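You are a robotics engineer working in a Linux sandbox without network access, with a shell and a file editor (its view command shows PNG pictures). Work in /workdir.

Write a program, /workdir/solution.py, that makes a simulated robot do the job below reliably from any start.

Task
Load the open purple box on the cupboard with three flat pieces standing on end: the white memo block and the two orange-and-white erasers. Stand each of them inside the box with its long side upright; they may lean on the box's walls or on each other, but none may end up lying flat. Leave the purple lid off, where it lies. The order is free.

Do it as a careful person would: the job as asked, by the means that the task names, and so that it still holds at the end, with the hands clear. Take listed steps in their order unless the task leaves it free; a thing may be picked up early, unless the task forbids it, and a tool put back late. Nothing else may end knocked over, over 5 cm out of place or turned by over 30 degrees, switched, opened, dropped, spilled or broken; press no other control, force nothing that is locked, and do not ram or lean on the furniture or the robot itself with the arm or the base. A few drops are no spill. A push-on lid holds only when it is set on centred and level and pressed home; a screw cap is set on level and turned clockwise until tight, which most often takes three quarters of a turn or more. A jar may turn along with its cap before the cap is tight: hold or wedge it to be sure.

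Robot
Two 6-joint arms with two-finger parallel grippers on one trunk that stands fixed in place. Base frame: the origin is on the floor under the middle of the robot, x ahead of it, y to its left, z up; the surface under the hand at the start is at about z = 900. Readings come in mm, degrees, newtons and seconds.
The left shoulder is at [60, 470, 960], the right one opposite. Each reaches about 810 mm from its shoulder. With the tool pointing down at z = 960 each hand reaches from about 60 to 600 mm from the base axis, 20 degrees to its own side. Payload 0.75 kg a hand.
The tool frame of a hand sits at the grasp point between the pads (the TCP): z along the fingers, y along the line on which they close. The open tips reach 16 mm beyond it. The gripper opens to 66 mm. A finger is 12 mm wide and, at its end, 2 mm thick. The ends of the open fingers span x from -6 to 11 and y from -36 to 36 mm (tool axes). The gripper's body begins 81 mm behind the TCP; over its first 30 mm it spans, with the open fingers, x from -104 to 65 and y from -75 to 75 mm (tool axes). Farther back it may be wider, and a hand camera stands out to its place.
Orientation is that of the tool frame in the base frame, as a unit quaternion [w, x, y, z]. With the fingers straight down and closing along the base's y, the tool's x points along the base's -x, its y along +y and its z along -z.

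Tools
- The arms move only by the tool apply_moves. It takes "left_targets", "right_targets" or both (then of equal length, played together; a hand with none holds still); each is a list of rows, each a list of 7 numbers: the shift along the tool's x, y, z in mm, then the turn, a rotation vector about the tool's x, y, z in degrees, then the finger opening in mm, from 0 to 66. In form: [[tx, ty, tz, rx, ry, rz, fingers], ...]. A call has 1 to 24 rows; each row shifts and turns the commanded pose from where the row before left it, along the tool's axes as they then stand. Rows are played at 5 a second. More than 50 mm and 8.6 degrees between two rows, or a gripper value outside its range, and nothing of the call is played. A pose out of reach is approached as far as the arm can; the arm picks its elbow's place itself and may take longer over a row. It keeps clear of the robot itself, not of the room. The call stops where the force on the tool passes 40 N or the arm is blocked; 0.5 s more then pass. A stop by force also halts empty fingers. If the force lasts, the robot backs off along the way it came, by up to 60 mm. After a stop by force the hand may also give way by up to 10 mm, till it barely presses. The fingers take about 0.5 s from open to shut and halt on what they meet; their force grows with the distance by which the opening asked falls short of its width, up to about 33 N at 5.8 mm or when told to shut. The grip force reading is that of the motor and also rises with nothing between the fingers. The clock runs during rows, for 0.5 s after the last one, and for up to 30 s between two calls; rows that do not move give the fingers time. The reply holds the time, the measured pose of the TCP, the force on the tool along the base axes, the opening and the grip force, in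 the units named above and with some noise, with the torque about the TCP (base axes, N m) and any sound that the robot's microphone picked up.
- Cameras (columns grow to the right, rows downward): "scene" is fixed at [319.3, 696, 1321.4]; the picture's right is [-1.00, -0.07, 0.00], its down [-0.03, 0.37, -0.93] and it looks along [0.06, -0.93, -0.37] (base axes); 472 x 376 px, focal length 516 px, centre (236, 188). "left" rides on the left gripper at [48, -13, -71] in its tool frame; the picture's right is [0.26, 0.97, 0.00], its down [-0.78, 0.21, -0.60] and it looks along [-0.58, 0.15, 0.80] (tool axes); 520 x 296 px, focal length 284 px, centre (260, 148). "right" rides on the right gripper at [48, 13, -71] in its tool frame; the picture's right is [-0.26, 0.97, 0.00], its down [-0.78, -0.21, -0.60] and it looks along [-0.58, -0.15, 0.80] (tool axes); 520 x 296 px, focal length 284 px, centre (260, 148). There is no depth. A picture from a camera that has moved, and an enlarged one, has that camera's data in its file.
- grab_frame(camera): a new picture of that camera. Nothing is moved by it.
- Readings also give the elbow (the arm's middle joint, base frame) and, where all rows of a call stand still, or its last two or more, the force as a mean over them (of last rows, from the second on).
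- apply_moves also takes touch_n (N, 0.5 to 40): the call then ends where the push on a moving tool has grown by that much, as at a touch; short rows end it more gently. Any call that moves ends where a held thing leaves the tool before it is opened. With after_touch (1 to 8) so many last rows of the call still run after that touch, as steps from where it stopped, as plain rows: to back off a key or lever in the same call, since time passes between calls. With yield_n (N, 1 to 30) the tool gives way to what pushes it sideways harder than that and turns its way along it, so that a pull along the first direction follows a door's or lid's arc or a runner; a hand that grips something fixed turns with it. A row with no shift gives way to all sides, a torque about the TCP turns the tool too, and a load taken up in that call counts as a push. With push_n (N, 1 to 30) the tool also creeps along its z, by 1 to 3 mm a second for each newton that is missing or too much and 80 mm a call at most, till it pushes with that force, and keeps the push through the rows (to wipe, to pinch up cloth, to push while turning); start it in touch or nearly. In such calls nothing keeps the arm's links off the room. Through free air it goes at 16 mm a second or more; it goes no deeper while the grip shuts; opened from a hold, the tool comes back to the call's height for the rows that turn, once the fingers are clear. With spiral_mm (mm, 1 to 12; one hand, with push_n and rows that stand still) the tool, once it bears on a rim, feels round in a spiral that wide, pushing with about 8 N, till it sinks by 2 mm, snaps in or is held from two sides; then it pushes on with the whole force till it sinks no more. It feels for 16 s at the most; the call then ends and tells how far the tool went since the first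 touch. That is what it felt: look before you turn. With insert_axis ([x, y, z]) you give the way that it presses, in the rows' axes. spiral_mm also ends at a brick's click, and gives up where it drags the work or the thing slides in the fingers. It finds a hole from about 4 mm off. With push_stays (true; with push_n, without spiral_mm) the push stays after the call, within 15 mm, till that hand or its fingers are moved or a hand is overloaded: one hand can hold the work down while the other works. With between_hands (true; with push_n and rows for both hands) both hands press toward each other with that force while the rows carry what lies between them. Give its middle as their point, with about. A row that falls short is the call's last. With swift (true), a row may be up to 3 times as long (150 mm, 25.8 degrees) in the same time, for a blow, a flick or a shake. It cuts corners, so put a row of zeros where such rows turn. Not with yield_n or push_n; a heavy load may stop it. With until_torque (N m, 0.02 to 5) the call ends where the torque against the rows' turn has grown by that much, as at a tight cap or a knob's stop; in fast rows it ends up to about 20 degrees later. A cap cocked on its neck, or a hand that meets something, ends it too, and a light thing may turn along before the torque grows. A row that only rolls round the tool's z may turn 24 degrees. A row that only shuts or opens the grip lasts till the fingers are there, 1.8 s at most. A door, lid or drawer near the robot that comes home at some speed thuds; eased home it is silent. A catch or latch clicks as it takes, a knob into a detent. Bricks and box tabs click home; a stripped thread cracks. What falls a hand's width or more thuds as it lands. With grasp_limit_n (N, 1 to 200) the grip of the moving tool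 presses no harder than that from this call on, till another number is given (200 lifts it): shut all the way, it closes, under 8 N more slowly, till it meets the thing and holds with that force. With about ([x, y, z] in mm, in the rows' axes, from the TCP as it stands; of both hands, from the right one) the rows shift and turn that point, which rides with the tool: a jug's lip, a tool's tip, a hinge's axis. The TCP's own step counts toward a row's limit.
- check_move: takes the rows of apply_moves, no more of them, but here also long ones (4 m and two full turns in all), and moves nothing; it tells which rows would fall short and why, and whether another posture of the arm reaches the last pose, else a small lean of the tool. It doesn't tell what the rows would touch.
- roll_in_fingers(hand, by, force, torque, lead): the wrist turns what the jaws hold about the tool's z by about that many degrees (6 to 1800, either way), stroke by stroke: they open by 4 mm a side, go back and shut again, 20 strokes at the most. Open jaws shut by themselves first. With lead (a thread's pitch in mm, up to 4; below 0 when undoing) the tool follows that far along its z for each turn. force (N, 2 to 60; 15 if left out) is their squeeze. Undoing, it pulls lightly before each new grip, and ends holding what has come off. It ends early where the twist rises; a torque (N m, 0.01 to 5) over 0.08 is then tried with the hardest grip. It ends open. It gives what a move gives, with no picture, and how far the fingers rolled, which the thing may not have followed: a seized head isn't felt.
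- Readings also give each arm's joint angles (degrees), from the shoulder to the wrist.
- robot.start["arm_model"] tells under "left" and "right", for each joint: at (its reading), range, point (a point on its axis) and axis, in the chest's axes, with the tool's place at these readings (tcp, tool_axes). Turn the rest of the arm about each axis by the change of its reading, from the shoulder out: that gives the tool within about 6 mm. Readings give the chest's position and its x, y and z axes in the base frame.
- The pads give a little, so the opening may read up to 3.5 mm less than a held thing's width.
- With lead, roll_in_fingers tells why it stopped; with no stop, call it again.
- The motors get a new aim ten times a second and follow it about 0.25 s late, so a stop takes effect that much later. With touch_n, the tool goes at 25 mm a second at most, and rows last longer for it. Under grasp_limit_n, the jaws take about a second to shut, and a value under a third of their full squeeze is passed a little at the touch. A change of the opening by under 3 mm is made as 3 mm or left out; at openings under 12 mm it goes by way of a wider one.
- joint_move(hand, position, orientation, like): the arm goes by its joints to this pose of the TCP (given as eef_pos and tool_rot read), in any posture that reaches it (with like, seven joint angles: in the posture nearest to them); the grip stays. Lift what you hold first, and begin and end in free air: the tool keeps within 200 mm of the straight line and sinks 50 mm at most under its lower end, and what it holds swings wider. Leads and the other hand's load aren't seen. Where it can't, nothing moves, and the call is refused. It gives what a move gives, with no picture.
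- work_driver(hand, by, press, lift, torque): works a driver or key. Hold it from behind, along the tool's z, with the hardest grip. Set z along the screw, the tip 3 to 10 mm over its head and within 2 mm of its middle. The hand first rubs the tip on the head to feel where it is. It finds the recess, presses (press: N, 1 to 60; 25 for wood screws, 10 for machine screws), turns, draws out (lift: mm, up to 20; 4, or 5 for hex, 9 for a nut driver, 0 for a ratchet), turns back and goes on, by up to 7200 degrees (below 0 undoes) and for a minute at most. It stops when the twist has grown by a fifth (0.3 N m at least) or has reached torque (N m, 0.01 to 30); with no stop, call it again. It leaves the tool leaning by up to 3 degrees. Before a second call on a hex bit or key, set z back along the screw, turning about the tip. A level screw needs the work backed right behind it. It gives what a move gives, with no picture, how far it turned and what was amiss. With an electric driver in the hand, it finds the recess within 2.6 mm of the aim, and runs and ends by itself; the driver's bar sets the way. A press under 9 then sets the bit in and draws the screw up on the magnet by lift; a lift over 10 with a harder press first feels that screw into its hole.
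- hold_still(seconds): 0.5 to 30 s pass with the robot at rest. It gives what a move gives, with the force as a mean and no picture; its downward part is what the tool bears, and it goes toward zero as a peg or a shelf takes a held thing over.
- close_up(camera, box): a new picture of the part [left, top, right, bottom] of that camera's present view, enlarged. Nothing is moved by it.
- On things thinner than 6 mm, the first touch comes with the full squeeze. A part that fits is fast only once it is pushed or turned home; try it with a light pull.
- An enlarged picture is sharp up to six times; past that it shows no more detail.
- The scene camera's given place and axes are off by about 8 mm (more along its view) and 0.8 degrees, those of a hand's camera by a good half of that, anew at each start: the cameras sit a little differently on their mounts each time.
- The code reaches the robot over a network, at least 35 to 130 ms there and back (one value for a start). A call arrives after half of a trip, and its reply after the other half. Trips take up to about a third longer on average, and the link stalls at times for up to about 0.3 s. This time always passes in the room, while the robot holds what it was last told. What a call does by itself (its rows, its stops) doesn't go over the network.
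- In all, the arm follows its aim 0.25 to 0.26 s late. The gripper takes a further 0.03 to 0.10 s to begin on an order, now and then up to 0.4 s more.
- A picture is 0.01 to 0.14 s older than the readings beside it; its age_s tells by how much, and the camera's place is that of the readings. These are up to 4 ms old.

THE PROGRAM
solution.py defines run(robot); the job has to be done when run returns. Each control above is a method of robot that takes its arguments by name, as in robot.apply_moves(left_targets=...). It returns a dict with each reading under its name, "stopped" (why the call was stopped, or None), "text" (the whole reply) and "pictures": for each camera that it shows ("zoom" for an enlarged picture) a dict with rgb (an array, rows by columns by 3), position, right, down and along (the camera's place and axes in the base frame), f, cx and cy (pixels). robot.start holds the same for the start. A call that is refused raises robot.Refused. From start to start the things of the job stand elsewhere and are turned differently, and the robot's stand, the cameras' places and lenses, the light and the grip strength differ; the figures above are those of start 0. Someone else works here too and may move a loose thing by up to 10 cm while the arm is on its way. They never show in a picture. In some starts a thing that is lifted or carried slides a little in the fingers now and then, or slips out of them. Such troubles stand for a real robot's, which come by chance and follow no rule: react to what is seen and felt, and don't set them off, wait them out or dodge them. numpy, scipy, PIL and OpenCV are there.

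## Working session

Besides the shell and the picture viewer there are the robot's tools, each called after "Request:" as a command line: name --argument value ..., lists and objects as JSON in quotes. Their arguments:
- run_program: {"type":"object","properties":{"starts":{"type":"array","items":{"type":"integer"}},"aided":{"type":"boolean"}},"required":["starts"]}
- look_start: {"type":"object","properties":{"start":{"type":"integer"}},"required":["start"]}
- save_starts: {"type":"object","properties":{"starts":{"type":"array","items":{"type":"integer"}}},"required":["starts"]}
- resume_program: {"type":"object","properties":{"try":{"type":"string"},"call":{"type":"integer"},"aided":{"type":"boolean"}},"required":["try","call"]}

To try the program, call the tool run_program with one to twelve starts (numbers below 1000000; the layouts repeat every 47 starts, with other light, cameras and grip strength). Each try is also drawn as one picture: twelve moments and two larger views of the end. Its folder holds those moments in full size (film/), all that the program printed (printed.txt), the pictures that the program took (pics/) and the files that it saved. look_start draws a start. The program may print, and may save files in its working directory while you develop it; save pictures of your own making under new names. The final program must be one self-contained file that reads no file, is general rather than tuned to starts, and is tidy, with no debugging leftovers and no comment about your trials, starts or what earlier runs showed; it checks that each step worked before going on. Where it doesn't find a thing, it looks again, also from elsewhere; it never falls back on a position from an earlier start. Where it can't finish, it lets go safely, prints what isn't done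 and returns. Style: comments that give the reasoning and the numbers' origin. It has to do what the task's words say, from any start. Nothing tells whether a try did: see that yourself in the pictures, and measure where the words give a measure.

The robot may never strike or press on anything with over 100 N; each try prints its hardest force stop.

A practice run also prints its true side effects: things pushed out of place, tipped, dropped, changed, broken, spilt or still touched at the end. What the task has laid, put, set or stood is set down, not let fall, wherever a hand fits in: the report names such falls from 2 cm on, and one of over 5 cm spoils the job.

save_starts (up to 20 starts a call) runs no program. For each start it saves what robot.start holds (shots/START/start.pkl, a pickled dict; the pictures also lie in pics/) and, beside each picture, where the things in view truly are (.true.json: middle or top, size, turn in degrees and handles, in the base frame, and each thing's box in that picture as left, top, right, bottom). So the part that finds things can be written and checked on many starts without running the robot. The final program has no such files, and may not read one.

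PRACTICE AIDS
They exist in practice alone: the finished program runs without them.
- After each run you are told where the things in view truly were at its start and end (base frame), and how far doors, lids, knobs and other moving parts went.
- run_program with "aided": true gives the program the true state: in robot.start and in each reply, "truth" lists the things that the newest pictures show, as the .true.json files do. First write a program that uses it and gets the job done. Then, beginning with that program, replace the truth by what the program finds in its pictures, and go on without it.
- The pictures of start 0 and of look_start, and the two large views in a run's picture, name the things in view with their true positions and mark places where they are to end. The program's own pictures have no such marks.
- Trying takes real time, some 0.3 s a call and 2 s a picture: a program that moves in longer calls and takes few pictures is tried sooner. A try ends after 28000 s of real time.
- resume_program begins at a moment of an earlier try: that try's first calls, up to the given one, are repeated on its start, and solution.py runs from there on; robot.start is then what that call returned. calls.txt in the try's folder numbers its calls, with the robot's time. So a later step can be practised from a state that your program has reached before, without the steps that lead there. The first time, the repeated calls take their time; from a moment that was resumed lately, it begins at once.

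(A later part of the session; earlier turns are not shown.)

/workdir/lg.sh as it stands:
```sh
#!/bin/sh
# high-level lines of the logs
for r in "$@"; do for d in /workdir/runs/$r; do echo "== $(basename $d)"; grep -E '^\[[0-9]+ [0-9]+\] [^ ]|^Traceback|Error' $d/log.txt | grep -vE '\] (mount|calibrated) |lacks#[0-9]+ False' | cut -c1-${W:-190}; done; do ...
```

View /workdir/runs/063_start978/film.png

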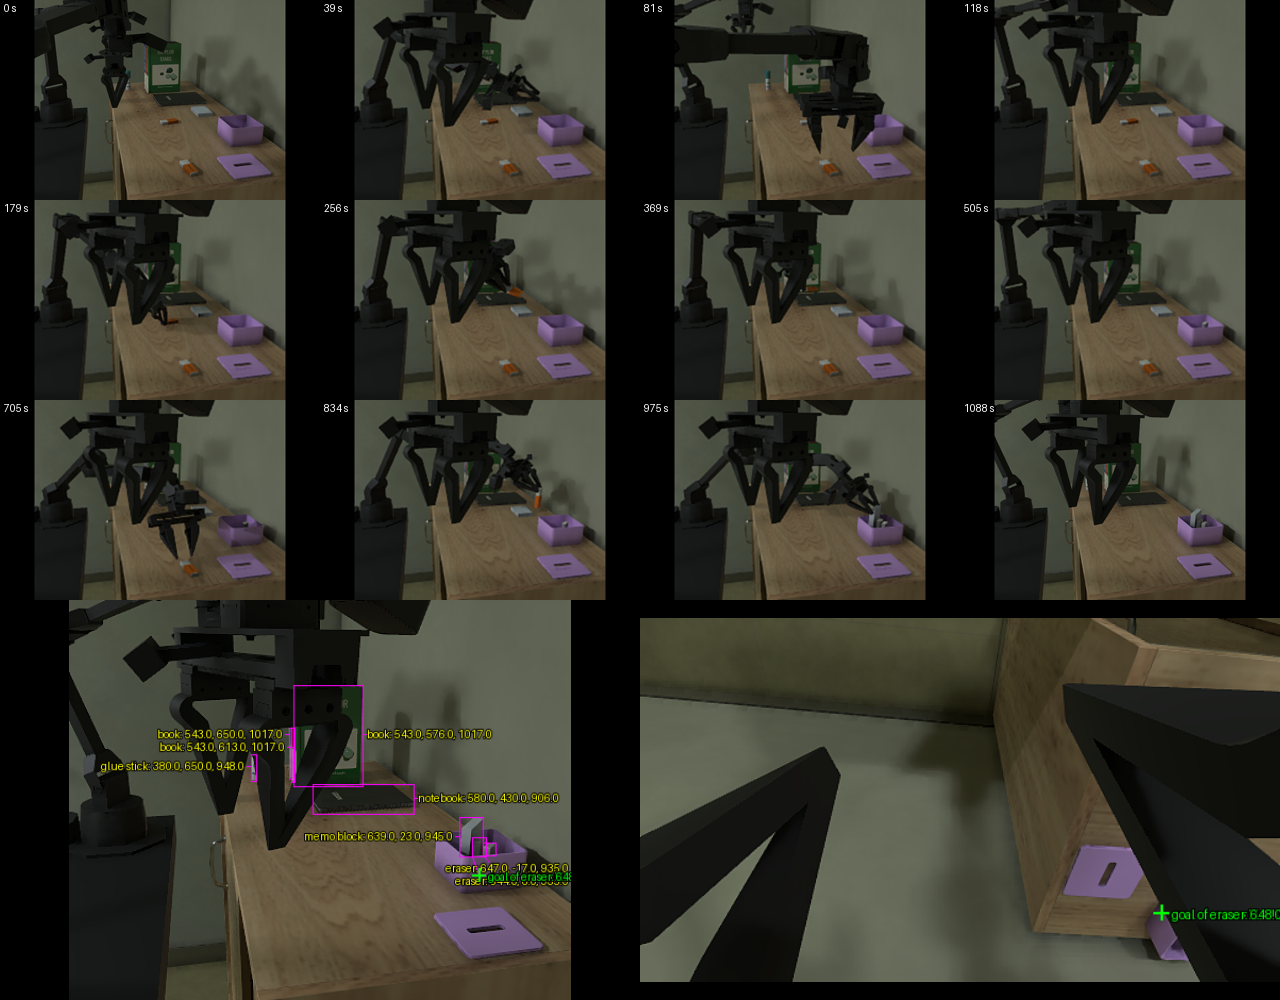

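Request:
run_program --starts '[1022,1069,986,997,1000,1010,1015,1020,1023,1031,1032]' --aided false

```text
start 1022: the simulator could not run this start; take another

start 1069: the program ran to its end; ended at 438 s after 382 calls; force stops 0; side effects: none; picture: runs/064_start1069/film.png
truly, at the start (base frame, mm): memo block middle [613.0, 137.0, 907.0], turned -37.0 degrees; slot box top [426.0, -76.0, 904.0], turned -95.0 degrees; eraser middle [458.0, 69.0, 906.0], turned -79.0 degrees; eraser middle [325.0, -171.0, 906.0], turned 75.0 degrees; glue stick middle [380.0, 550.0, 948.0], turned 0.0 degrees; slot box middle [426.0, -76.0, 929.0], turned -95.0 degrees; book middle [543.0, 550.0, 1017.0], turned -90.0 degrees; book middle [543.0, 513.0, 1017.0], turned -90.0 degrees; book middle [543.0, 476.0, 1017.0], turned -90.0 degrees; slotted lid middle [580.0, -240.0, 904.0], turned 0.0 degrees
truly, at the end (base frame, mm): memo block middle [458.0, -83.0, 945.0], turned 80.0 degrees; slot box top [426.0, -76.0, 904.0], turned -95.0 degrees; eraser middle [414.0, -111.0, 935.0], turned 160.0 degrees; eraser middle [419.0, -42.0, 935.0], turned 159.0 degrees; glue stick middle [380.0, 550.0, 948.0], turned 0.0 degrees; book middle [543.0, 476.0, 1017.0], turned -90.0 degrees; book middle [543.0, 513.0, 1017.0], turned -90.0 degrees; book middle [543.0, 550.0, 1017.0], turned -90.0 degrees; notebook middle [580.0, 330.0, 906.0], turned 90.0 degrees; slot box middle [426.0, -76.0, 929.0], turned -95.0 degrees; slotted lid middle [580.0, -240.0, 904.0], turned 0.0 degrees
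Trouble: the eraser is no longer where it was.
All three pieces were stood in the box.

start 986: the program ran to its end; ended at 788 s after 626 calls; force stops 0; side effects: none; picture: runs/064_start986/film.png
truly, at the start (base frame, mm): memo block middle [727.0, -211.0, 907.0], turned -56.0 degrees; eraser middle [549.0, -57.0, 906.0], turned 94.0 degrees; eraser middle [400.0, -71.0, 906.0], turned 50.0 degrees; slotted lid middle [488.0, -332.0, 904.0], turned -45.0 degrees; slot box middle [581.0, -201.0, 929.0], turned -125.0 degrees
truly, at the end (base frame, mm): memo block middle [591.0, -190.0, 945.0], turned 145.0 degrees; slot box top [580.0, -203.0, 904.0], turned -125.0 degrees; eraser middle [599.0, -237.0, 935.0], turned 16.0 degrees; eraser middle [607.0, -179.0, 935.0], turned -164.0 degrees; slotted lid middle [488.0, -332.0, 904.0], turned -45.0 degrees; slot box middle [580.0, -203.0, 929.0], turned -125.0 degrees
Trouble: the memo block is no longer where it was.
All three pieces were stood in the box.

start 997: the program ran to its end; ended at 402 s after 362 calls; force stops 0; side effects: none; picture: runs/064_start997/film.png
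truly, at the start (base frame, mm): memo block middle [628.0, 239.0, 907.0], turned 43.0 degrees; eraser middle [392.0, 10.0, 906.0], turned -116.0 degrees; eraser middle [455.0, -172.0, 906.0], turned -20.0 degrees; glue stick middle [380.0, 650.0, 948.0], turned 0.0 degrees; book middle [543.0, 650.0, 1017.0], turned -90.0 degrees; book middle [543.0, 613.0, 1017.0], turned -90.0 degrees; book middle [543.0, 576.0, 1017.0], turned -90.0 degrees; slot box middle [509.0, 33.0, 929.0], turned 19.0 degrees; slotted lid middle [580.0, -140.0, 904.0], turned 0.0 degrees; notebook middle [580.0, 430.0, 906.0], turned 90.0 degrees
truly, at the end (base frame, mm): memo block middle [525.0, 38.0, 945.0], turned -71.0 degrees; slot box top [509.0, 33.0, 904.0], turned 19.0 degrees; eraser middle [548.0, 27.0, 935.0], turned 19.0 degrees; eraser middle [538.0, 63.0, 935.0], turned -161.0 degrees; glue stick middle [380.0, 650.0, 948.0], turned 0.0 degrees; book middle [543.0, 576.0, 1017.0], turned -90.0 degrees; book middle [543.0, 613.0, 1017.0], turned -90.0 degrees; notebook middle [580.0, 430.0, 906.0], turned 90.0 degrees; book middle [543.0, 650.0, 1017.0], turned -90.0 degrees
truly, parts that move: right cupboard door slides from 0 (shut) to 335 (open) mm: 0 at the start, 0 to 0 on the way, 0 at the end
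All three pieces were stood in the box.

start 1000: the program ran to its end; ended at 427 s after 372 calls; force stops 0; side effects: none; picture: runs/064_start1000/film.png
truly, at the start (base frame, mm): memo block middle [619.0, 121.0, 907.0], turned 3.0 degrees; eraser middle [526.0, 188.0, 906.0], turned -8.0 degrees; eraser middle [341.0, -67.0, 906.0], turned -126.0 degrees; slot box middle [557.0, -22.0, 929.0], turned 48.0 degrees; slotted lid middle [580.0, -190.0, 904.0], turned 0.0 degrees; notebook middle [580.0, 380.0, 906.0], turned 90.0 degrees; book middle [543.0, 526.0, 1017.0], turned -90.0 degrees
truly, at the end (base frame, mm): memo block middle [573.0, -38.0, 945.0], turned -137.0 degrees; slot box top [558.0, -23.0, 904.0], turned 48.0 degrees; eraser middle [576.0, -58.0, 935.0], turned 153.0 degrees; eraser middle [568.0, 13.0, 935.0], turned -27.0 degrees; book middle [543.0, 526.0, 1017.0], turned -90.0 degrees; book middle [543.0, 563.0, 1017.0], turned -90.0 degrees; book middle [543.0, 600.0, 1017.0], turned -90.0 degrees; notebook middle [580.0, 380.0, 906.0], turned 90.0 degrees; slotted lid middle [580.0, -190.0, 904.0], turned 0.0 degrees
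Trouble: the eraser is no longer where it was.
All three pieces were stood in the box.

start 1010: the simulator could not run this start; take another

start 1015: the program ran to its end; ended at 429 s after 352 calls; force stops 0; side effects: none; picture: runs/064_start1015/film.png
truly, at the start (base frame, mm): memo block middle [444.0, 268.0, 907.0], turned -3.0 degrees; eraser middle [412.0, 45.0, 906.0], turned 74.0 degrees; eraser middle [425.0, -116.0, 906.0], turned 82.0 degrees; slot box middle [523.0, 12.0, 929.0], turned -172.0 degrees; slotted lid middle [580.0, -140.0, 904.0], turned 0.0 degrees; notebook middle [580.0, 430.0, 906.0], turned 90.0 degrees
truly, at the end (base frame, mm): memo block middle [528.0, -25.0, 945.0], turned 3.0 degrees; slot box top [524.0, 12.0, 904.0], turned -173.0 degrees; eraser middle [557.0, 35.0, 935.0], turned 141.0 degrees; eraser middle [563.0, -1.0, 935.0], turned 141.0 degrees; notebook middle [580.0, 430.0, 906.0], turned 90.0 degrees
truly, parts that move: right cupboard door slides from 0 (shut) to 335 (open) mm: 0 at the start, 0 to 0 on the way, 0 at the end
Trouble: the right arm stopped in row 1 (right hand): the held thing left the tool; the commanded pose is now the measured one.
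All three pieces were stood in the box.

start 1020: the simulator could not run this start; take another

start 1023: the program ran to its end; ended at 461 s after 391 calls; force stops 0; side effects: none; picture: runs/064_start1023/film.png
truly, at the start (base frame, mm): memo block middle [445.0, 182.0, 907.0], turned 148.0 degrees; eraser middle [469.0, -57.0, 906.0], turned -104.0 degrees; eraser middle [432.0, -166.0, 906.0], turned -113.0 degrees; slotted lid middle [580.0, -190.0, 904.0], turned 0.0 degrees; slot box middle [577.0, -55.0, 929.0], turned -20.0 degrees
truly, at the end (base frame, mm): memo block middle [597.0, -75.0, 945.0], turned -131.0 degrees; slot box top [577.0, -55.0, 904.0], turned -21.0 degrees; eraser middle [571.0, -39.0, 935.0], turned 21.0 degrees; eraser middle [575.0, -17.0, 935.0], turned 21.0 degrees; notebook middle [580.0, 380.0, 906.0], turned 90.0 degrees
Trouble: the right arm stopped in row 1 (right hand): the held thing left the tool; the commanded pose is now the measured one.
Trouble: the right arm stopped in row 1 (right hand): the held thing left the tool; the commanded pose is now the measured one.
Trouble: the eraser is no longer where it was.
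All three pieces were stood in the box.

start 1031: the simulator could not run this start; take another

start 1032: the simulator could not run this start; take another
```

```bash
cd /workdir && cat dev/wrapper.py | head -80; cp dev/wrapper.py solution.py
```

```text
import sys; sys.path.insert(0,'/workdir/dev')
from wrap import run
```

Request:
run_program --starts '[978,1025,1072,1119,1166,1213]' --aided true

```text
start 978: the program ran to its end; ended at 1372 s after 1492 calls; force stops 9, the hardest at 40 N; side effects: none; picture: runs/065_start978/film.png
truly, at the start (base frame, mm): memo block middle [619.0, 254.0, 907.0], turned -180.0 degrees; eraser middle [471.0, 178.0, 906.0], turned -170.0 degrees; eraser middle [443.0, -124.0, 906.0], turned 98.0 degrees; slotted lid middle [580.0, -140.0, 904.0], turned 0.0 degrees; slot box middle [649.0, 13.0, 929.0], turned -90.0 degrees; notebook middle [580.0, 430.0, 906.0], turned 90.0 degrees
truly, at the end (base frame, mm): memo block middle [613.0, 8.0, 954.0], turned 88.0 degrees; eraser middle [649.0, -7.0, 935.0], turned -159.0 degrees; eraser middle [640.0, 14.0, 935.0], turned -159.0 degrees; book middle [543.0, 576.0, 1017.0], turned -90.0 degrees; book middle [543.0, 613.0, 1017.0], turned -90.0 degrees; notebook middle [580.0, 430.0, 906.0], turned 90.0 degrees; book middle [543.0, 650.0, 1017.0], turned -90.0 degrees
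Trouble: the left arm stopped in row 2 (left hand): the held thing left the tool; the commanded pose is now the measured one.
Trouble: a piece is nowhere to be seen.
Trouble: a piece is nowhere to be seen.
Trouble: a piece is nowhere to be seen.
Trouble: a piece is nowhere to be seen.
Trouble: the memo block is no longer where it was.
Trouble: a piece is nowhere to be seen.
Trouble: a piece is nowhere to be seen.
Not done: not standing in the box: memo block.
done t 1372.3 calls 1492

start 1025: the simulator could not run this start; take another

start 1072: the program ran to its end; ended at 648 s after 552 calls; force stops 12, the hardest at 40 N; side effects: none; picture: runs/065_start1072/film.png
truly, at the start (base frame, mm): memo block middle [619.0, 254.0, 907.0], turned -180.0 degrees; eraser middle [471.0, 178.0, 906.0], turned -170.0 degrees; eraser middle [443.0, -124.0, 906.0], turned 98.0 degrees; glue stick middle [380.0, 650.0, 948.0], turned 0.0 degrees; book middle [543.0, 650.0, 1017.0], turned -90.0 degrees; book middle [543.0, 613.0, 1017.0], turned -90.0 degrees; book middle [543.0, 576.0, 1017.0], turned -90.0 degrees; slotted lid middle [580.0, -140.0, 904.0], turned 0.0 degrees; slot box middle [649.0, 13.0, 929.0], turned -90.0 degrees
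truly, at the end (base frame, mm): memo block middle [626.0, 19.0, 945.0], turned 70.0 degrees; slot box top [643.0, 14.0, 904.0], turned -90.0 degrees; eraser middle [650.0, -12.0, 935.0], turned -140.0 degrees; eraser middle [640.0, 5.0, 935.0], turned -140.0 degrees; glue stick middle [380.0, 650.0, 948.0], turned 0.0 degrees; book middle [543.0, 576.0, 1017.0], turned -90.0 degrees; book middle [543.0, 613.0, 1017.0], turned -90.0 degrees; notebook middle [580.0, 430.0, 906.0], turned 90.0 degrees; book middle [543.0, 650.0, 1017.0], turned -90.0 degrees
Trouble: the left arm stopped in row 1 (left hand): the held thing left the tool; the commanded pose is now the measured one.
All three pieces were stood in the box. The last look did not show one eraser.
done t 647.5 calls 552

start 1119: the simulator could not run this start; take another

start 1166: the simulator could not run this start; take another

start 1213: the program ran to its end; ended at 1383 s after 1175 calls; force stops 37, the hardest at 40 N; side effects: none; picture: runs/065_start1213/film.png
truly, at the start (base frame, mm): memo block middle [619.0, 254.0, 907.0], turned -180.0 degrees; eraser middle [471.0, 178.0, 906.0], turned -170.0 degrees; eraser middle [443.0, -124.0, 906.0], turned 98.0 degrees; glue stick middle [380.0, 650.0, 948.0], turned 0.0 degrees; book middle [543.0, 650.0, 1017.0], turned -90.0 degrees; book middle [543.0, 613.0, 1017.0], turned -90.0 degrees; book middle [543.0, 576.0, 1017.0], turned -90.0 degrees; slotted lid middle [580.0, -140.0, 904.0], turned 0.0 degrees; slot box middle [649.0, 13.0, 929.0], turned -90.0 degrees
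truly, at the end (base frame, mm): memo block middle [626.0, 27.0, 945.0], turned 79.0 degrees; slot box top [648.0, 19.0, 904.0], turned -89.0 degrees; eraser middle [656.0, -4.0, 935.0], turned 13.0 degrees; eraser middle [643.0, 13.0, 935.0], turned -167.0 degrees; glue stick middle [380.0, 650.0, 948.0], turned 0.0 degrees; book middle [543.0, 576.0, 1017.0], turned -90.0 degrees; book middle [543.0, 613.0, 1017.0], turned -90.0 degrees; notebook middle [580.0, 430.0, 906.0], turned 90.0 degrees; book middle [543.0, 650.0, 1017.0], turned -90.0 degrees
Trouble: the eraser is no longer where it was.
Trouble: the left arm stopped in row 8 (left hand): the held thing left the tool; the commanded pose is now the measured one.
Trouble: the left arm stopped in row 1 (left hand): the force on the tool passed its limit at 40 N (the readings are from after the stop); the commanded pose is now the measured one.
Trouble: the left arm stopped in row 2 (left hand): the force on the tool passed its limit at 40 N (the readings are from after the stop); the commanded pose is now the measured one.
Trouble: there is no way into the box with the eraser as it is held.
Trouble: the left hand has met something.
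Trouble: the left arm stopped in row 2 (left hand): the force on the tool passed its limit at 40 N (the readings are from after the stop); the commanded pose is now the measured one.
Trouble: the left hand has met something.
All three pieces were stood in the box.
done t 1382.5 calls 1175
```

```bash
cd /workdir && W=190 ./lg.sh '065_*' | grep -v 'standing#\|fallen#\|STOP time' | cut -c1-190 | head -230
```

```text
== 065_start1072
[155 181] PICK eraser left -1 32.5 cost 6.6
[172 202] hoist [[440.0, 171.0, 1037.0]] 0.0s
[187 223] LOOK FAILED #74 box
[189 225] TROUBLE in send the left arm stopped in row 2 (left hand): the force on the tool passed its limit at 40 N (the readings are from after the stop); the commanded pose is now the meas
[192 228] inched left [ -0.4   1.8 -14.9   0.9   1.2   0.3]
[193 231] TROUBLE in send the left arm stopped in row 7 (left hand): the force on the tool passed its limit at 40 N (the readings are from after the stop); the commanded pose is now the meas
[198 236] inched left [ 0.   0.2  0.2 -0.1  0.1  0. ]
[203 243] TROUBLE in send the left arm stopped in row 4 (left hand): the force on the tool passed its limit at 40 N (the readings are from after the stop); the commanded pose is now the meas
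[210 251] inched left [-3.3  3.  -8.1  0.7  1.   0.4]
[212 254] TROUBLE in send the left arm stopped in row 4 (left hand): the force on the tool passed its limit at 40 N (the readings are from after the stop); the commanded pose is now the meas
[219 263] inched left [ -1.5   1.8 -10.7   1.3   1.1   0.1]
[222 267] lowered [ 0.3  0.5  3.2 -0.9 -1.   0. ]
[222 267] let go [657.  -16.  938.5] yaw 140.4 tilt 91.4 q [34. 30.]
[231 276] PUT done m[619,254,907] t0; e[650,-12,935] t90; e[443,-124,906] t0;
[263 316] PICK eraser left -1 35.0 cost 8.8
[277 337] TROUBLE in send the left arm stopped in row 4 (left hand): the force on the tool passed its limit at 40 N (the readings are from after the stop); the commanded pose is now the meas
[282 343] inched left [ 0.9 -1.4 -6.8 -0.1  0.1  0.3]
[283 345] TROUBLE in send the left arm stopped in row 2 (left hand): the force on the tool passed its limit at 40 N (the readings are from after the stop); the commanded pose is now the meas
[286 349] TROUBLE in send the left arm stopped in row 3 (left hand): the force on the tool passed its limit at 40 N (the readings are from after the stop); the commanded pose is now the meas
[289 352] inched left [ 1.8 -1.4 -2.  -0.5  0.2  0.4]
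[290 353] TROUBLE in send the left arm stopped in row 4 (left hand): the force on the tool passed its limit at 40 N (the readings are from after the stop); the commanded pose is now the meas
[295 359] inched left [ 1.7 -1.7 -6.7 -0.3 -0.   0.4]
[302 364] TROUBLE in send the left arm stopped in row 4 (left hand): the force on the tool passed its limit at 40 N (the readings are from after the stop); the commanded pose is now the meas
[309 372] inched left [-0.5 -2.4 -3.9 -0.1 -0.1  0. ]
[309 372] hoist [[438.0, -95.0, 957.0], [438.0, -35.0, 957.0], [438.0, -35.0, 1037.0]] 0.0s
[319 388] hold#102 True 0.96/0.75 [ 0.8  0.4  2.8 -0.5  4.9 -0.7] at [ 580.    43.5 1056.9] yaw 107.7 tilt 91.2 w 20.9 m[619,254,907] t0; e[650,-12,935] t90; e[580,46,1056] t91;
[329 395] TROUBLE in send the left arm stopped in row 5 (left hand): the force on the tool passed its limit at 40 N (the readings are from after the stop); the commanded pose is now the meas
[332 399] inched left [-0.9  0.6 -7.2  0.4  0.3  0.1]
[339 410] lowered [ 1.  -0.8  0.2 -0.7 -0.7  0.1]
[339 410] let go [640.1   1.3 935.4] yaw -31.2 tilt 87.5 q [27. 47.]
[343 417] TROUBLE in send the left arm stopped in row 3 (left hand): the force on the tool passed its limit at 40 N (the readings are from after the stop); the commanded pose is now the meas
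[350 426] inched left [ 0.3 -1.  -1.6 -0.2 -0.3  0.1]
[355 428] PUT done m[619,254,907] t0; e[650,-12,935] t90; e[640,5,935] t90;
[355 428] PICK memo block left -1 32.5 cost 2.9
[374 452] hoist [[619.0, 289.0, 959.0], [579.0, 289.0, 959.0], [579.0, 289.0, 1039.0]] 0.0s
[375 453] TROUBLE in send the left arm stopped in row 1 (left hand): the held thing left the tool; the commanded pose is now the measured one
[375 453] RECOVER m[623,264,907] t0; e[650,-12,935] t90; e[640,5,935] t90;
[382 463] PICK memo block left -1 32.5 cost 3.1
[388 473] TROUBLE in send the left arm stopped in row 4 (left hand): the force on the tool passed its limit at 40 N (the readings are from after the stop); the commanded pose is now the meas
[403 489] inched left [ 1.2  0.2 -6.6  0.   1.  -0.1]
[416 501] hoist [[622.0, 299.0, 960.0], [582.0, 299.0, 960.0], [582.0, 299.0, 1040.0]] 0.0s
[443 534] lowered [ 0.6 -1.  -0.6 -0.4 -0.6 -0. ]
[443 534] let go [626.2  15.8 944.4] yaw -13.0 tilt 88.7 q [48. 36.]
[452 542] PUT done m[626,19,945] t90; e[650,-12,935] t90; e[640,5,935] t90;
[548 641] inspected, unseen ['eraser']
== 065_start1213
[72 78] LOOK FAILED #27 eraser
[152 167] PICK eraser left -1 32.5 cost 7.4
[161 182] LOOK FAILED #58 eraser
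[161 182] TROUBLE in pick the eraser is no longer where it was
[161 182] RECOVER m[619,254,907] t0; e[509,264,906] t0; e[443,-124,906] t0;
[199 236] PICK eraser left -1 32.5 cost 7.5
[216 257] hoist [[479.0, 261.0, 1037.0]] 0.0s
[217 260] TROUBLE in send the left arm stopped in row 8 (left hand): the held thing left the tool; the commanded pose is now the measured one
[217 260] RECOVER m[619,254,907] t0; e[482,317,906] t180; e[443,-124,906] t0;
[265 325] PICK eraser left 1 32.5 cost 7.6
[284 348] hoist [[491.0, 286.0, 956.0], [451.0, 266.0, 956.0], [451.0, 266.0, 1036.0]] 0.0s
[312 385] lowered [ 0.2  0.3 -0.7  0.  -0.5 -0.2]
[312 385] let go [655.2 -12.2 934.2] yaw 4.3 tilt 90.5 q [27. 39.]
[315 390] TROUBLE in send the left arm stopped in row 7 (left hand): the force on the tool passed its limit at 40 N (the readings are from after the stop); the commanded pose is now the meas
[322 398] inched left [-0.2  1.8 -6.1  0.3  0.5  0.2]
[323 399] TROUBLE in send the left arm stopped in row 3 (left hand): the force on the tool passed its limit at 40 N (the readings are from after the stop); the commanded pose is now the meas
[330 407] inched left [ 0.4 -0.6 -1.8  0.1  0.2  0.4]
[335 409] PUT done m[619,254,907] t0; e[657,-9,935] t90; e[443,-124,906] t0;
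[367 446] PICK eraser left -1 35.0 cost 10.8
[384 466] TROUBLE in send the left arm stopped in row 4 (left hand): the force on the tool passed its limit at 40 N (the readings are from after the stop); the commanded pose is now the meas
[385 467] TROUBLE in send the left arm stopped in row 2 (left hand): the force on the tool passed its limit at 40 N (the readings are from after the stop); the commanded pose is now the meas
[388 471] inched left [ 0.4 -0.7 -6.8  0.4  0.3  0. ]
[388 471] hoist [[438.0, -95.0, 958.0], [438.0, -35.0, 958.0], [438.0, -35.0, 1038.0]] 0.0s
[407 492] TROUBLE in send the left arm stopped in row 2 (left hand): the force on the tool passed its limit at 40 N (the readings are from after the stop); the commanded pose is now the meas
[409 494] TROUBLE in send the left arm stopped in row 2 (left hand): the force on the tool passed its limit at 40 N (the readings are from after the stop); the commanded pose is now the meas
[412 498] inched left [-0.2  0.8 -6.6  0.7  0.6  0.1]
[413 500] TROUBLE in send the left arm stopped in row 4 (left hand): the force on the tool passed its limit at 40 N (the readings are from after the stop); the commanded pose is now the meas
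[415 502] TROUBLE in send the left arm stopped in row 2 (left hand): the force on the tool passed its limit at 40 N (the readings are from after the stop); the commanded pose is now the meas
[416 503] TROUBLE in send the left arm stopped in row 2 (left hand): the force on the tool passed its limit at 40 N (the readings are from after the stop); the commanded pose is now the meas
[418 505] TROUBLE in send the left arm stopped in row 1 (left hand): the force on the tool passed its limit at 40 N (the readings are from after the stop); the commanded pose is now the meas
[418 505] RECOVER m[619,254,907] t0; e[657,-9,935] t90; e[609,44,1118] t92;
[419 506] LAY [438.2 -99.5 920. ]
[419 506] hoist [[438.0, -95.0, 958.0], [438.0, -35.0, 958.0], [438.0, -35.0, 1038.0]] 0.0s
[420 507] TROUBLE in send the left arm stopped in row 3 (left hand): the force on the tool passed its limit at 40 N (the readings are from after the stop); the commanded pose is now the meas
[429 516] TROUBLE in send the left arm stopped in row 1 (left hand): the force on the tool passed its limit at 40 N (the readings are from after the stop); the commanded pose is now the meas
[440 528] TROUBLE in send the left arm stopped in row 2 (left hand): the force on the tool passed its limit at 40 N (the readings are from after the stop); the commanded pose is now the meas
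[479 568] inched left [ 1.4  0.3  3.4 -0.3 -0.2 -0.1]
[481 568] hold#147 False 0.70/0.60 [0. 0. 0. 0. 0. 0.] at [ 442.4  -58.8 1026.8] yaw 98.0 tilt 2.4 w 20.9 m[619,254,907] t0; e[657,-9,935] t90; e[443,-60,1021] t10;
[485 574] TROUBLE in send the left arm stopped in row 1 (left hand): the force on the tool passed its limit at 40 N (the readings are from after the stop); the commanded pose is now the meas
[488 577] inched left [-2.8  2.3  2.6  0.2  0.3  0. ]
[489 579] TROUBLE in send the left arm stopped in row 2 (left hand): the force on the tool passed its limit at 40 N (the readings are from after the stop); the commanded pose is now the meas
[492 582] inched left [-1.4  2.1 -2.7  0.8  0.3 -0.3]
[498 588] hold#149 True 0.76/0.60 [ 0.6 -0.4  4.2  0.5  6.4  0.3] at [ 443.4 -125.9  910.9] yaw 97.8 tilt 8.4 w 20.9 m[619,254,907] t0; e[657,-9,935] t90; e[444,-124,910] t9;
[498 588] lowered [ 1.7 -0.2  7.5 -0.6 -0.3  0.2]
[498 588] let go [ 443.4 -125.9  910.9] yaw 97.8 tilt 8.4 q [34. 61.]
[501 593] TROUBLE in send the left arm stopped in row 5 (left hand): the force on the tool passed its limit at 40 N (the readings are from after the stop); the commanded pose is now the meas
[502 594] TROUBLE in send the left arm stopped in row 2 (left hand): the force on the tool passed its limit at 40 N (the readings are from after the stop); the commanded pose is now the meas
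[503 596] TROUBLE in send the left arm stopped in row 2 (left hand): the force on the tool passed its limit at 40 N (the readings are from after the stop); the commanded pose is now the meas
[508 600] TROUBLE in send the left arm stopped in row 2 (left hand): the force on the tool passed its limit at 40 N (the readings are from after the stop); the commanded pose is now the meas
[508 600] RECOVER m[619,254,907] t0; e[657,-9,935] t90; e[445,-125,906] t0;
[509 602] TROUBLE in send the left arm stopped in row 3 (left hand): the force on the tool passed its limit at 40 N (the readings are from after the stop); the commanded pose is now the meas
[510 603] TROUBLE in send the left arm stopped in row 2 (left hand): the force on the tool passed its limit at 40 N (the readings are from after the stop); the commanded pose is now the meas
[523 616] inched left [ 0.4  1.8 -0.5  0.6  0.2  0.1]
[556 649] PICK eraser right 1 20.0 cost 0.0
[575 670] hoist [[447.0, -152.0, 956.0], [447.0, -92.0, 956.0], [447.0, -92.0, 1036.0]] 0.0s
[580 675] LAY [ 434.  -122.9  919.6]
[580 675] hoist [[435.0, -126.0, 957.0], [455.0, -86.0, 957.0], [455.0, -86.0, 1037.0]] 0.0s
[590 687] lowered [ 1.   0.3 -1.2  0.4 -0.1 -0.3]
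[590 687] let go [431.1 -97.4 905. ] yaw 100.1 tilt 0.9 q [81. 63.]
[630 736] PICK eraser left -1 32.5 cost 10.0
[647 753] hoist [[425.0, -69.0, 957.0], [445.0, -29.0, 957.0], [445.0, -29.0, 1037.0]] 0.0s
[654 763] TROUBLE in send the left arm stopped in row 4 (left hand): the force on the tool passed its limit at 40 N (the readings are from after the stop); the commanded pose is now the meas
[727 837] inched left [-1.6 -2.3 -7.2 -0.1  0.8  0. ]
[729 837] hold#196 True 0.98/0.58 [-3.5 -0.   8.3 -0.1  7.5 -0.1] at [ 636.3   90.7 1007.4] yaw 115.9 tilt 93.5 w 20.9 m[619,254,907] t0; e[657,-9,935] t90; e[638,93,1007] t94;
[737 856] hold#201 True 0.58/0.47 [-1.3  1.4  6.9  1.3  3.4  0.8] at [ 603.2   59.2 1008.9] yaw 169.8 tilt 92.8 w 20.9 m[619,254,907] t0; e[657,-9,935] t90; e[603,64,1014] t94;
[744 862] hold#206 True 0.76/0.59 [ 3.1 -1.8 -5.4 -1.3  1.4 -0.7] at [ 590.9   64.  1065. ] yaw 99.8 tilt 91.3 w 20.9 m[619,254,907] t0; e[657,-9,935] t90; e[592,67,1064] t91;
[752 882] hold#211 True 0.83/0.59 [ 2.1 -0.3  0.6  0.1  4.3  0.1] at [ 609.8   86.4 1058.3] yaw 140.2 tilt 93.5 w 20.9 m[619,254,907] t0; e[657,-9,935] t90; e[611,88,1057] t93;
[754 882] TROUBLE in put there is no way into the box with the eraser as it is held
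[754 882] RECOVER m[619,254,907] t0; e[657,-9,935] t90; e[611,88,1056] t93;
[755 888] LAY [426.2 -73.3 919.8]
[755 888] hoist [[425.0, -69.0, 957.0], [445.0, -29.0, 957.0], [445.0, -29.0, 1037.0]] 0.0s
[759 898] hold#215 True 0.98/0.60 [0.1 0.6 3.  0.2 2.7 0.3] at [ 451.2  -61.6 1015.3] yaw 98.9 tilt 19.0 w 20.9 m[619,254,907] t0; e[657,-9,935] t90; e[452,-59,1014] t19;
[767 910] lowered [-0.5  0.1  0.8 -0.1 -0.1 -0.2]
[767 910] let go [ 431.1 -105.7  915.9] yaw 98.6 tilt 19.0 q [48. 58.]
[808 961] PICK eraser left -1 35.0 cost 9.9
[825 979] hoist [[427.0, -76.0, 957.0], [447.0, -36.0, 957.0], [447.0, -36.0, 1037.0]] 0.0s
[845 1000] TROUBLE in send the left arm stopped in row 2 (left hand): the force on the tool passed its limit at 40 N (the readings are from after the stop); the commanded pose is now the mea
[852 1008] TROUBLE in inch the left hand has met something
[852 1008] RECOVER m[619,254,907] t0; e[657,-9,935] t90; e[624,5,963] t85;
[854 1011] TROUBLE in send the left arm stopped in row 4 (left hand): the force on the tool passed its limit at 40 N (the readings are from after the stop); the commanded pose is now the mea
[855 1012] TROUBLE in send the left arm stopped in row 2 (left hand): the force on the tool passed its limit at 40 N (the readings are from after the stop); the commanded pose is now the mea
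[861 1018] TROUBLE in send the left arm stopped in row 2 (left hand): the force on the tool passed its limit at 40 N (the readings are from after the stop); the commanded pose is now the mea
[863 1020] TROUBLE in send the left arm stopped in row 2 (left hand): the force on the tool passed its limit at 40 N (the readings are from after the stop); the commanded pose is now the mea
[863 1020] RECOVER m[619,254,907] t0; e[657,-9,935] t90; e[615,17,1037] t88;
[864 1022] LAY [427.3 -80.9 919.8]
[864 1022] hoist [[427.0, -76.0, 957.0], [447.0, -36.0, 957.0], [447.0, -36.0, 1037.0]] 0.0s
[876 1041] lowered [ 0.8 -1.9  0.5 -0.9 -0.4  0.4]
[876 1041] let go [ 432.3 -108.2  907.5] yaw 99.0 tilt 0.7 q [51. 52.]
[917 1094] PICK eraser left -1 32.5 cost 9.3
[934 1112] hoist [[427.0, -79.0, 957.0], [447.0, -19.0, 957.0], [447.0, -19.0, 1037.0]] 0.0s
[939 1117] hold#270 True 0.97/0.60 [ 1.2  0.1  1.6  0.5  3.8 -0.4] at [ 452.4  -43.  1021.8] yaw 99.6 tilt 3.7 w 20.9 m[619,254,907] t0; e[657,-9,935] t90; e[453,-40,1021] t4;
[944 1130] hold#273 True 0.97/0.60 [ 0.9 -0.   1.7 -0.2  3.9 -0. ] at [ 627.7   79.9 1051.5] yaw 99.2 tilt 90.3 w 20.9 m[619,254,907] t0; e[657,-9,935] t90; e[629,82,1051] t90;
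[959 1141] TROUBLE in send the left arm stopped in row 2 (left hand): the force on the tool passed its limit at 40 N (the readings are from after the stop); the commanded pose is now the mea
[962 1144] inched left [-0.1  2.4 -7.1  0.3  0.6  0.2]
[963 1145] TROUBLE in send the left arm stopped in row 3 (left hand): the force on the tool passed its limit at 40 N (the readings are from after the stop); the commanded pose is now the mea
[970 1152] TROUBLE in send the left arm stopped in row 2 (left hand): the force on the tool passed its limit at 40 N (the readings are from after the stop); the commanded pose is now the mea
[971 1154] TROUBLE in send the left arm stopped in row 2 (left hand): the force on the tool passed its limit at 40 N (the readings are from after the stop); the commanded pose is now the mea
[974 1158] inched left [ -3.7   0.4 -13.1   0.5   1.1   0.1]
[980 1166] TROUBLE in send the left arm stopped in row 4 (left hand): the force on the tool passed its limit at 40 N (the readings are from after the stop); the commanded pose is now the mea
[987 1174] inched left [-1.4  2.8 -0.  -0.  -0.   0. ]
[988 1176] lowered [-0.3  2.3  1.9 -0.5 -0.5  0.2]
[988 1176] let go [642.7   4.5 936.8] yaw 137.2 tilt 90.7 q [32. 43.]
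[991 1181] TROUBLE in send the left arm stopped in row 5 (left hand): the force on the tool passed its limit at 40 N (the readings are from after the stop); the commanded pose is now the mea
[995 1186] TROUBLE in send the left arm stopped in row 2 (left hand): the force on the tool passed its limit at 40 N (the readings are from after the stop); the commanded pose is now the mea
[1000 1192] inched left [ -3.7   2.5 -10.6   1.2   1.4  -0.4]
[1001 1193] TROUBLE in send the left arm stopped in row 3 (left hand): the force on the tool passed its limit at 40 N (the readings are from after the stop); the commanded pose is now the me
[1004 1197] TROUBLE in inch the left hand has met something
[1004 1197] RECOVER m[619,254,907] t0; e[657,-9,935] t90; e[644,8,935] t90;
[1006 1201] PICK memo block left -1 32.5 cost 3.8
[1012 1212] TROUBLE in send the left arm stopped in row 4 (left hand): the force on the tool passed its limit at 40 N (the readings are from after the stop); the commanded pose is now the me
[1029 1229] inched left [-7.7  3.6 -2.2 -0.   1.3  0.1]
[1052 1250] hoist [[612.0, 285.0, 960.0], [572.0, 265.0, 960.0], [572.0, 265.0, 1040.0]] 0.0s
[1063 1268] hold#299 True 0.97/0.79 [-3.9  1.1  5.5 -0.7  2.7 -1.6] at [ 642.9  156.  1026.6] yaw 53.3 tilt 90.6 w 57.0 m[644,159,1027] t91; e[657,-9,935] t90; e[644,8,935] t90;
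[1075 1278] TROUBLE in send the left arm stopped in row 3 (left hand): the force on the tool passed its limit at 40 N (the readings are from after the stop); the commanded pose is now the me
[1082 1286] inched left [ 0.   4.1  4.4 -0.  -0.8  0.3]
[1084 1289] BLOCKED [-6.1 13.3 59.7  1.4 -0.4  0.2]
[1091 1307] hold#308 True 1.00/0.66 [-2.  -0.4 -3.5  0.5 -6.1  0.4] at [ 550.    77.  1029.4] yaw -14.5 tilt 83.1 w 57.0 m[551,80,1030] t83; e[656,-4,935] t90; e[642,13,935] t90;
[1097 1311] hold#312 True 1.00/0.84 [-4.5  0.2  2.8 -0.4 -0.2 -0.1] at [ 605.7   26.  1004.8] yaw 23.4 tilt 88.8 w 57.0 m[608,29,1006] t89; e[656,-4,935] t90; e[642,13,935] t90;
[1109 1325] lowered [ 0.4 -1.3 -1.2 -0.3 -1.1 -0.7]
[1109 1325] let go [624.5  24.2 943.6] yaw 162.2 tilt 91.1 q [51. 40.]
[1118 1334] PUT done m[626,27,945] t90; e[656,-4,935] t90; e[643,13,935] t90;
[1171 1377] inspected, unseen []
== 065_start978
[72 75] LOOK FAILED #27 eraser
[152 161] PICK eraser left -1 32.5 cost 6.9
[171 184] hoist [[441.0, 171.0, 1038.0]] 0.0s
[180 200] hold#68 True 0.96/0.61 [ 2.3 -0.5  0.1 -0.2  4.4 -0.2] at [ 593.2   31.3 1025.6] yaw 138.5 tilt 94.5 w 20.9 m[619,254,907] t0; e[593,33,1025] t94; e[443,-124,906] t0;
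[189 205] TROUBLE in send the left arm stopped in row 2 (left hand): the force on the tool passed its limit at 40 N (the readings are from after the stop); the commanded pose is now the meas
[192 208] inched left [-0.8  1.9 -2.3  0.1  0.5  0.3]
[197 216] TROUBLE in send the left arm stopped in row 4 (left hand): the force on the tool passed its limit at 40 N (the readings are from after the stop); the commanded pose is now the meas
[200 220] inched left [-1.7  2.3 -0.5  0.3 -0.1  0.2]
[201 221] lowered [-0.8  2.8  0.1  0.2  0.1  0.4]
[201 221] let go [650.8  -9.  934.4] yaw -61.9 tilt 89.8 q [28. 40.]
[204 226] TROUBLE in send the left arm stopped in row 5 (left hand): the force on the tool passed its limit at 40 N (the readings are from after the stop); the commanded pose is now the meas
[217 240] inched left [-1.6  2.5  3.1  0.3  0.2  0.2]
[218 241] TROUBLE in send the left arm stopped in row 3 (left hand): the force on the tool passed its limit at 40 N (the readings are from after the stop); the commanded pose is now the meas
[225 249] inched left [-0.7  0.9  5.9 -0.2 -0.3  0. ]
[230 251] PUT done m[619,254,907] t0; e[649,-7,935] t90; e[443,-124,906] t0;
[262 287] PICK eraser left -1 35.0 cost 11.8
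[271 301] TROUBLE in send the left arm stopped in row 3 (left hand): the force on the tool passed its limit at 40 N (the readings are from after the stop); the commanded pose is now the meas
[274 304] inched left [ 0.1  0.3 -1.4  0.2 -0.1 -0. ]
[279 309] TROUBLE in send the left arm stopped in row 3 (left hand): the force on the tool passed its limit at 40 N (the readings are from after the stop); the commanded pose is now the meas
[284 314] inched left [-1.5  0.5 -4.8 -0.1  0.4 -0.2]
[291 319] hoist [[438.0, -94.0, 957.0], [438.0, -34.0, 957.0], [438.0, -34.0, 1037.0]] 0.0s
[317 348] TROUBLE in send the left arm stopped in row 3 (left hand): the force on the tool passed its limit at 40 N (the readings are from after the stop); the commanded pose is now the meas
[322 354] inched left [ 0.2 -0.9  1.1  0.2 -0.4 -0.1]
[325 358] TROUBLE in send the left arm stopped in row 4 (left hand): the force on the tool passed its limit at 40 N (the readings are from after the stop); the commanded pose is now the meas
[330 363] inched left [-0.1 -0.7  5.8 -0.3 -0.8 -0.5]
[332 366] lowered [ 1.4 -2.3 -0.2 -0.1 -1.3 -0.6]
[332 366] let go [641.4  11.4 935. ] yaw -21.0 tilt 87.8 q [32. 46.]
[341 374] PUT done m[619,254,907] t0; e[649,-7,935] t90; e[641,14,935] t90;
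[373 405] PICK memo block left -1 25.0 cost 9.2
[394 427] hoist [[619.0, 287.0, 960.0], [579.0, 287.0, 960.0], [579.0, 287.0, 1040.0]] 0.0s
[415 449] TROUBLE in send the left arm stopped in row 5 (left hand): the force on the tool passed its limit at 40 N (the readings are from after the stop); the commanded pose is now the meas
[422 456] TROUBLE in send the left arm stopped in row 2 (left hand): the held thing left the tool; the commanded pose is now the measured one
[422 456] RECOVER m[613,8,954] t90; e[649,-7,935] t90; e[640,14,935] t90;
[593 602] RECOVER m[613,8,954] t90; e[649,-7,935] t90; e[640,14,935] t90;
[759 744] RECOVER m[613,8,954] t90; e[649,-7,935] t90; e[640,14,935] t90;
[929 888] RECOVER m[613,8,954] t90; e[649,-7,935] t90; e[640,14,935] t90;
[1099 1031] RECOVER m[613,8,954] t90; e[649,-7,935] t90; e[640,14,935] t90;
[1143 1071] PICK memo block right 1 20.0 cost 0.0
[1147 1077] LOOK FAILED #432 memo block
[1147 1077] TROUBLE in pick the memo block is no longer where it was
[1147 1077] RECOVER m[613,8,954] t90; e[649,-7,935] t90; e[640,14,935] t90;
[1319 1223] RECOVER m[613,8,954] t90; e[649,-7,935] t90; e[640,14,935] t90;
[1488 1367] RECOVER m[613,8,954] t90; e[649,-7,935] t90; e[640,14,935] t90;
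```

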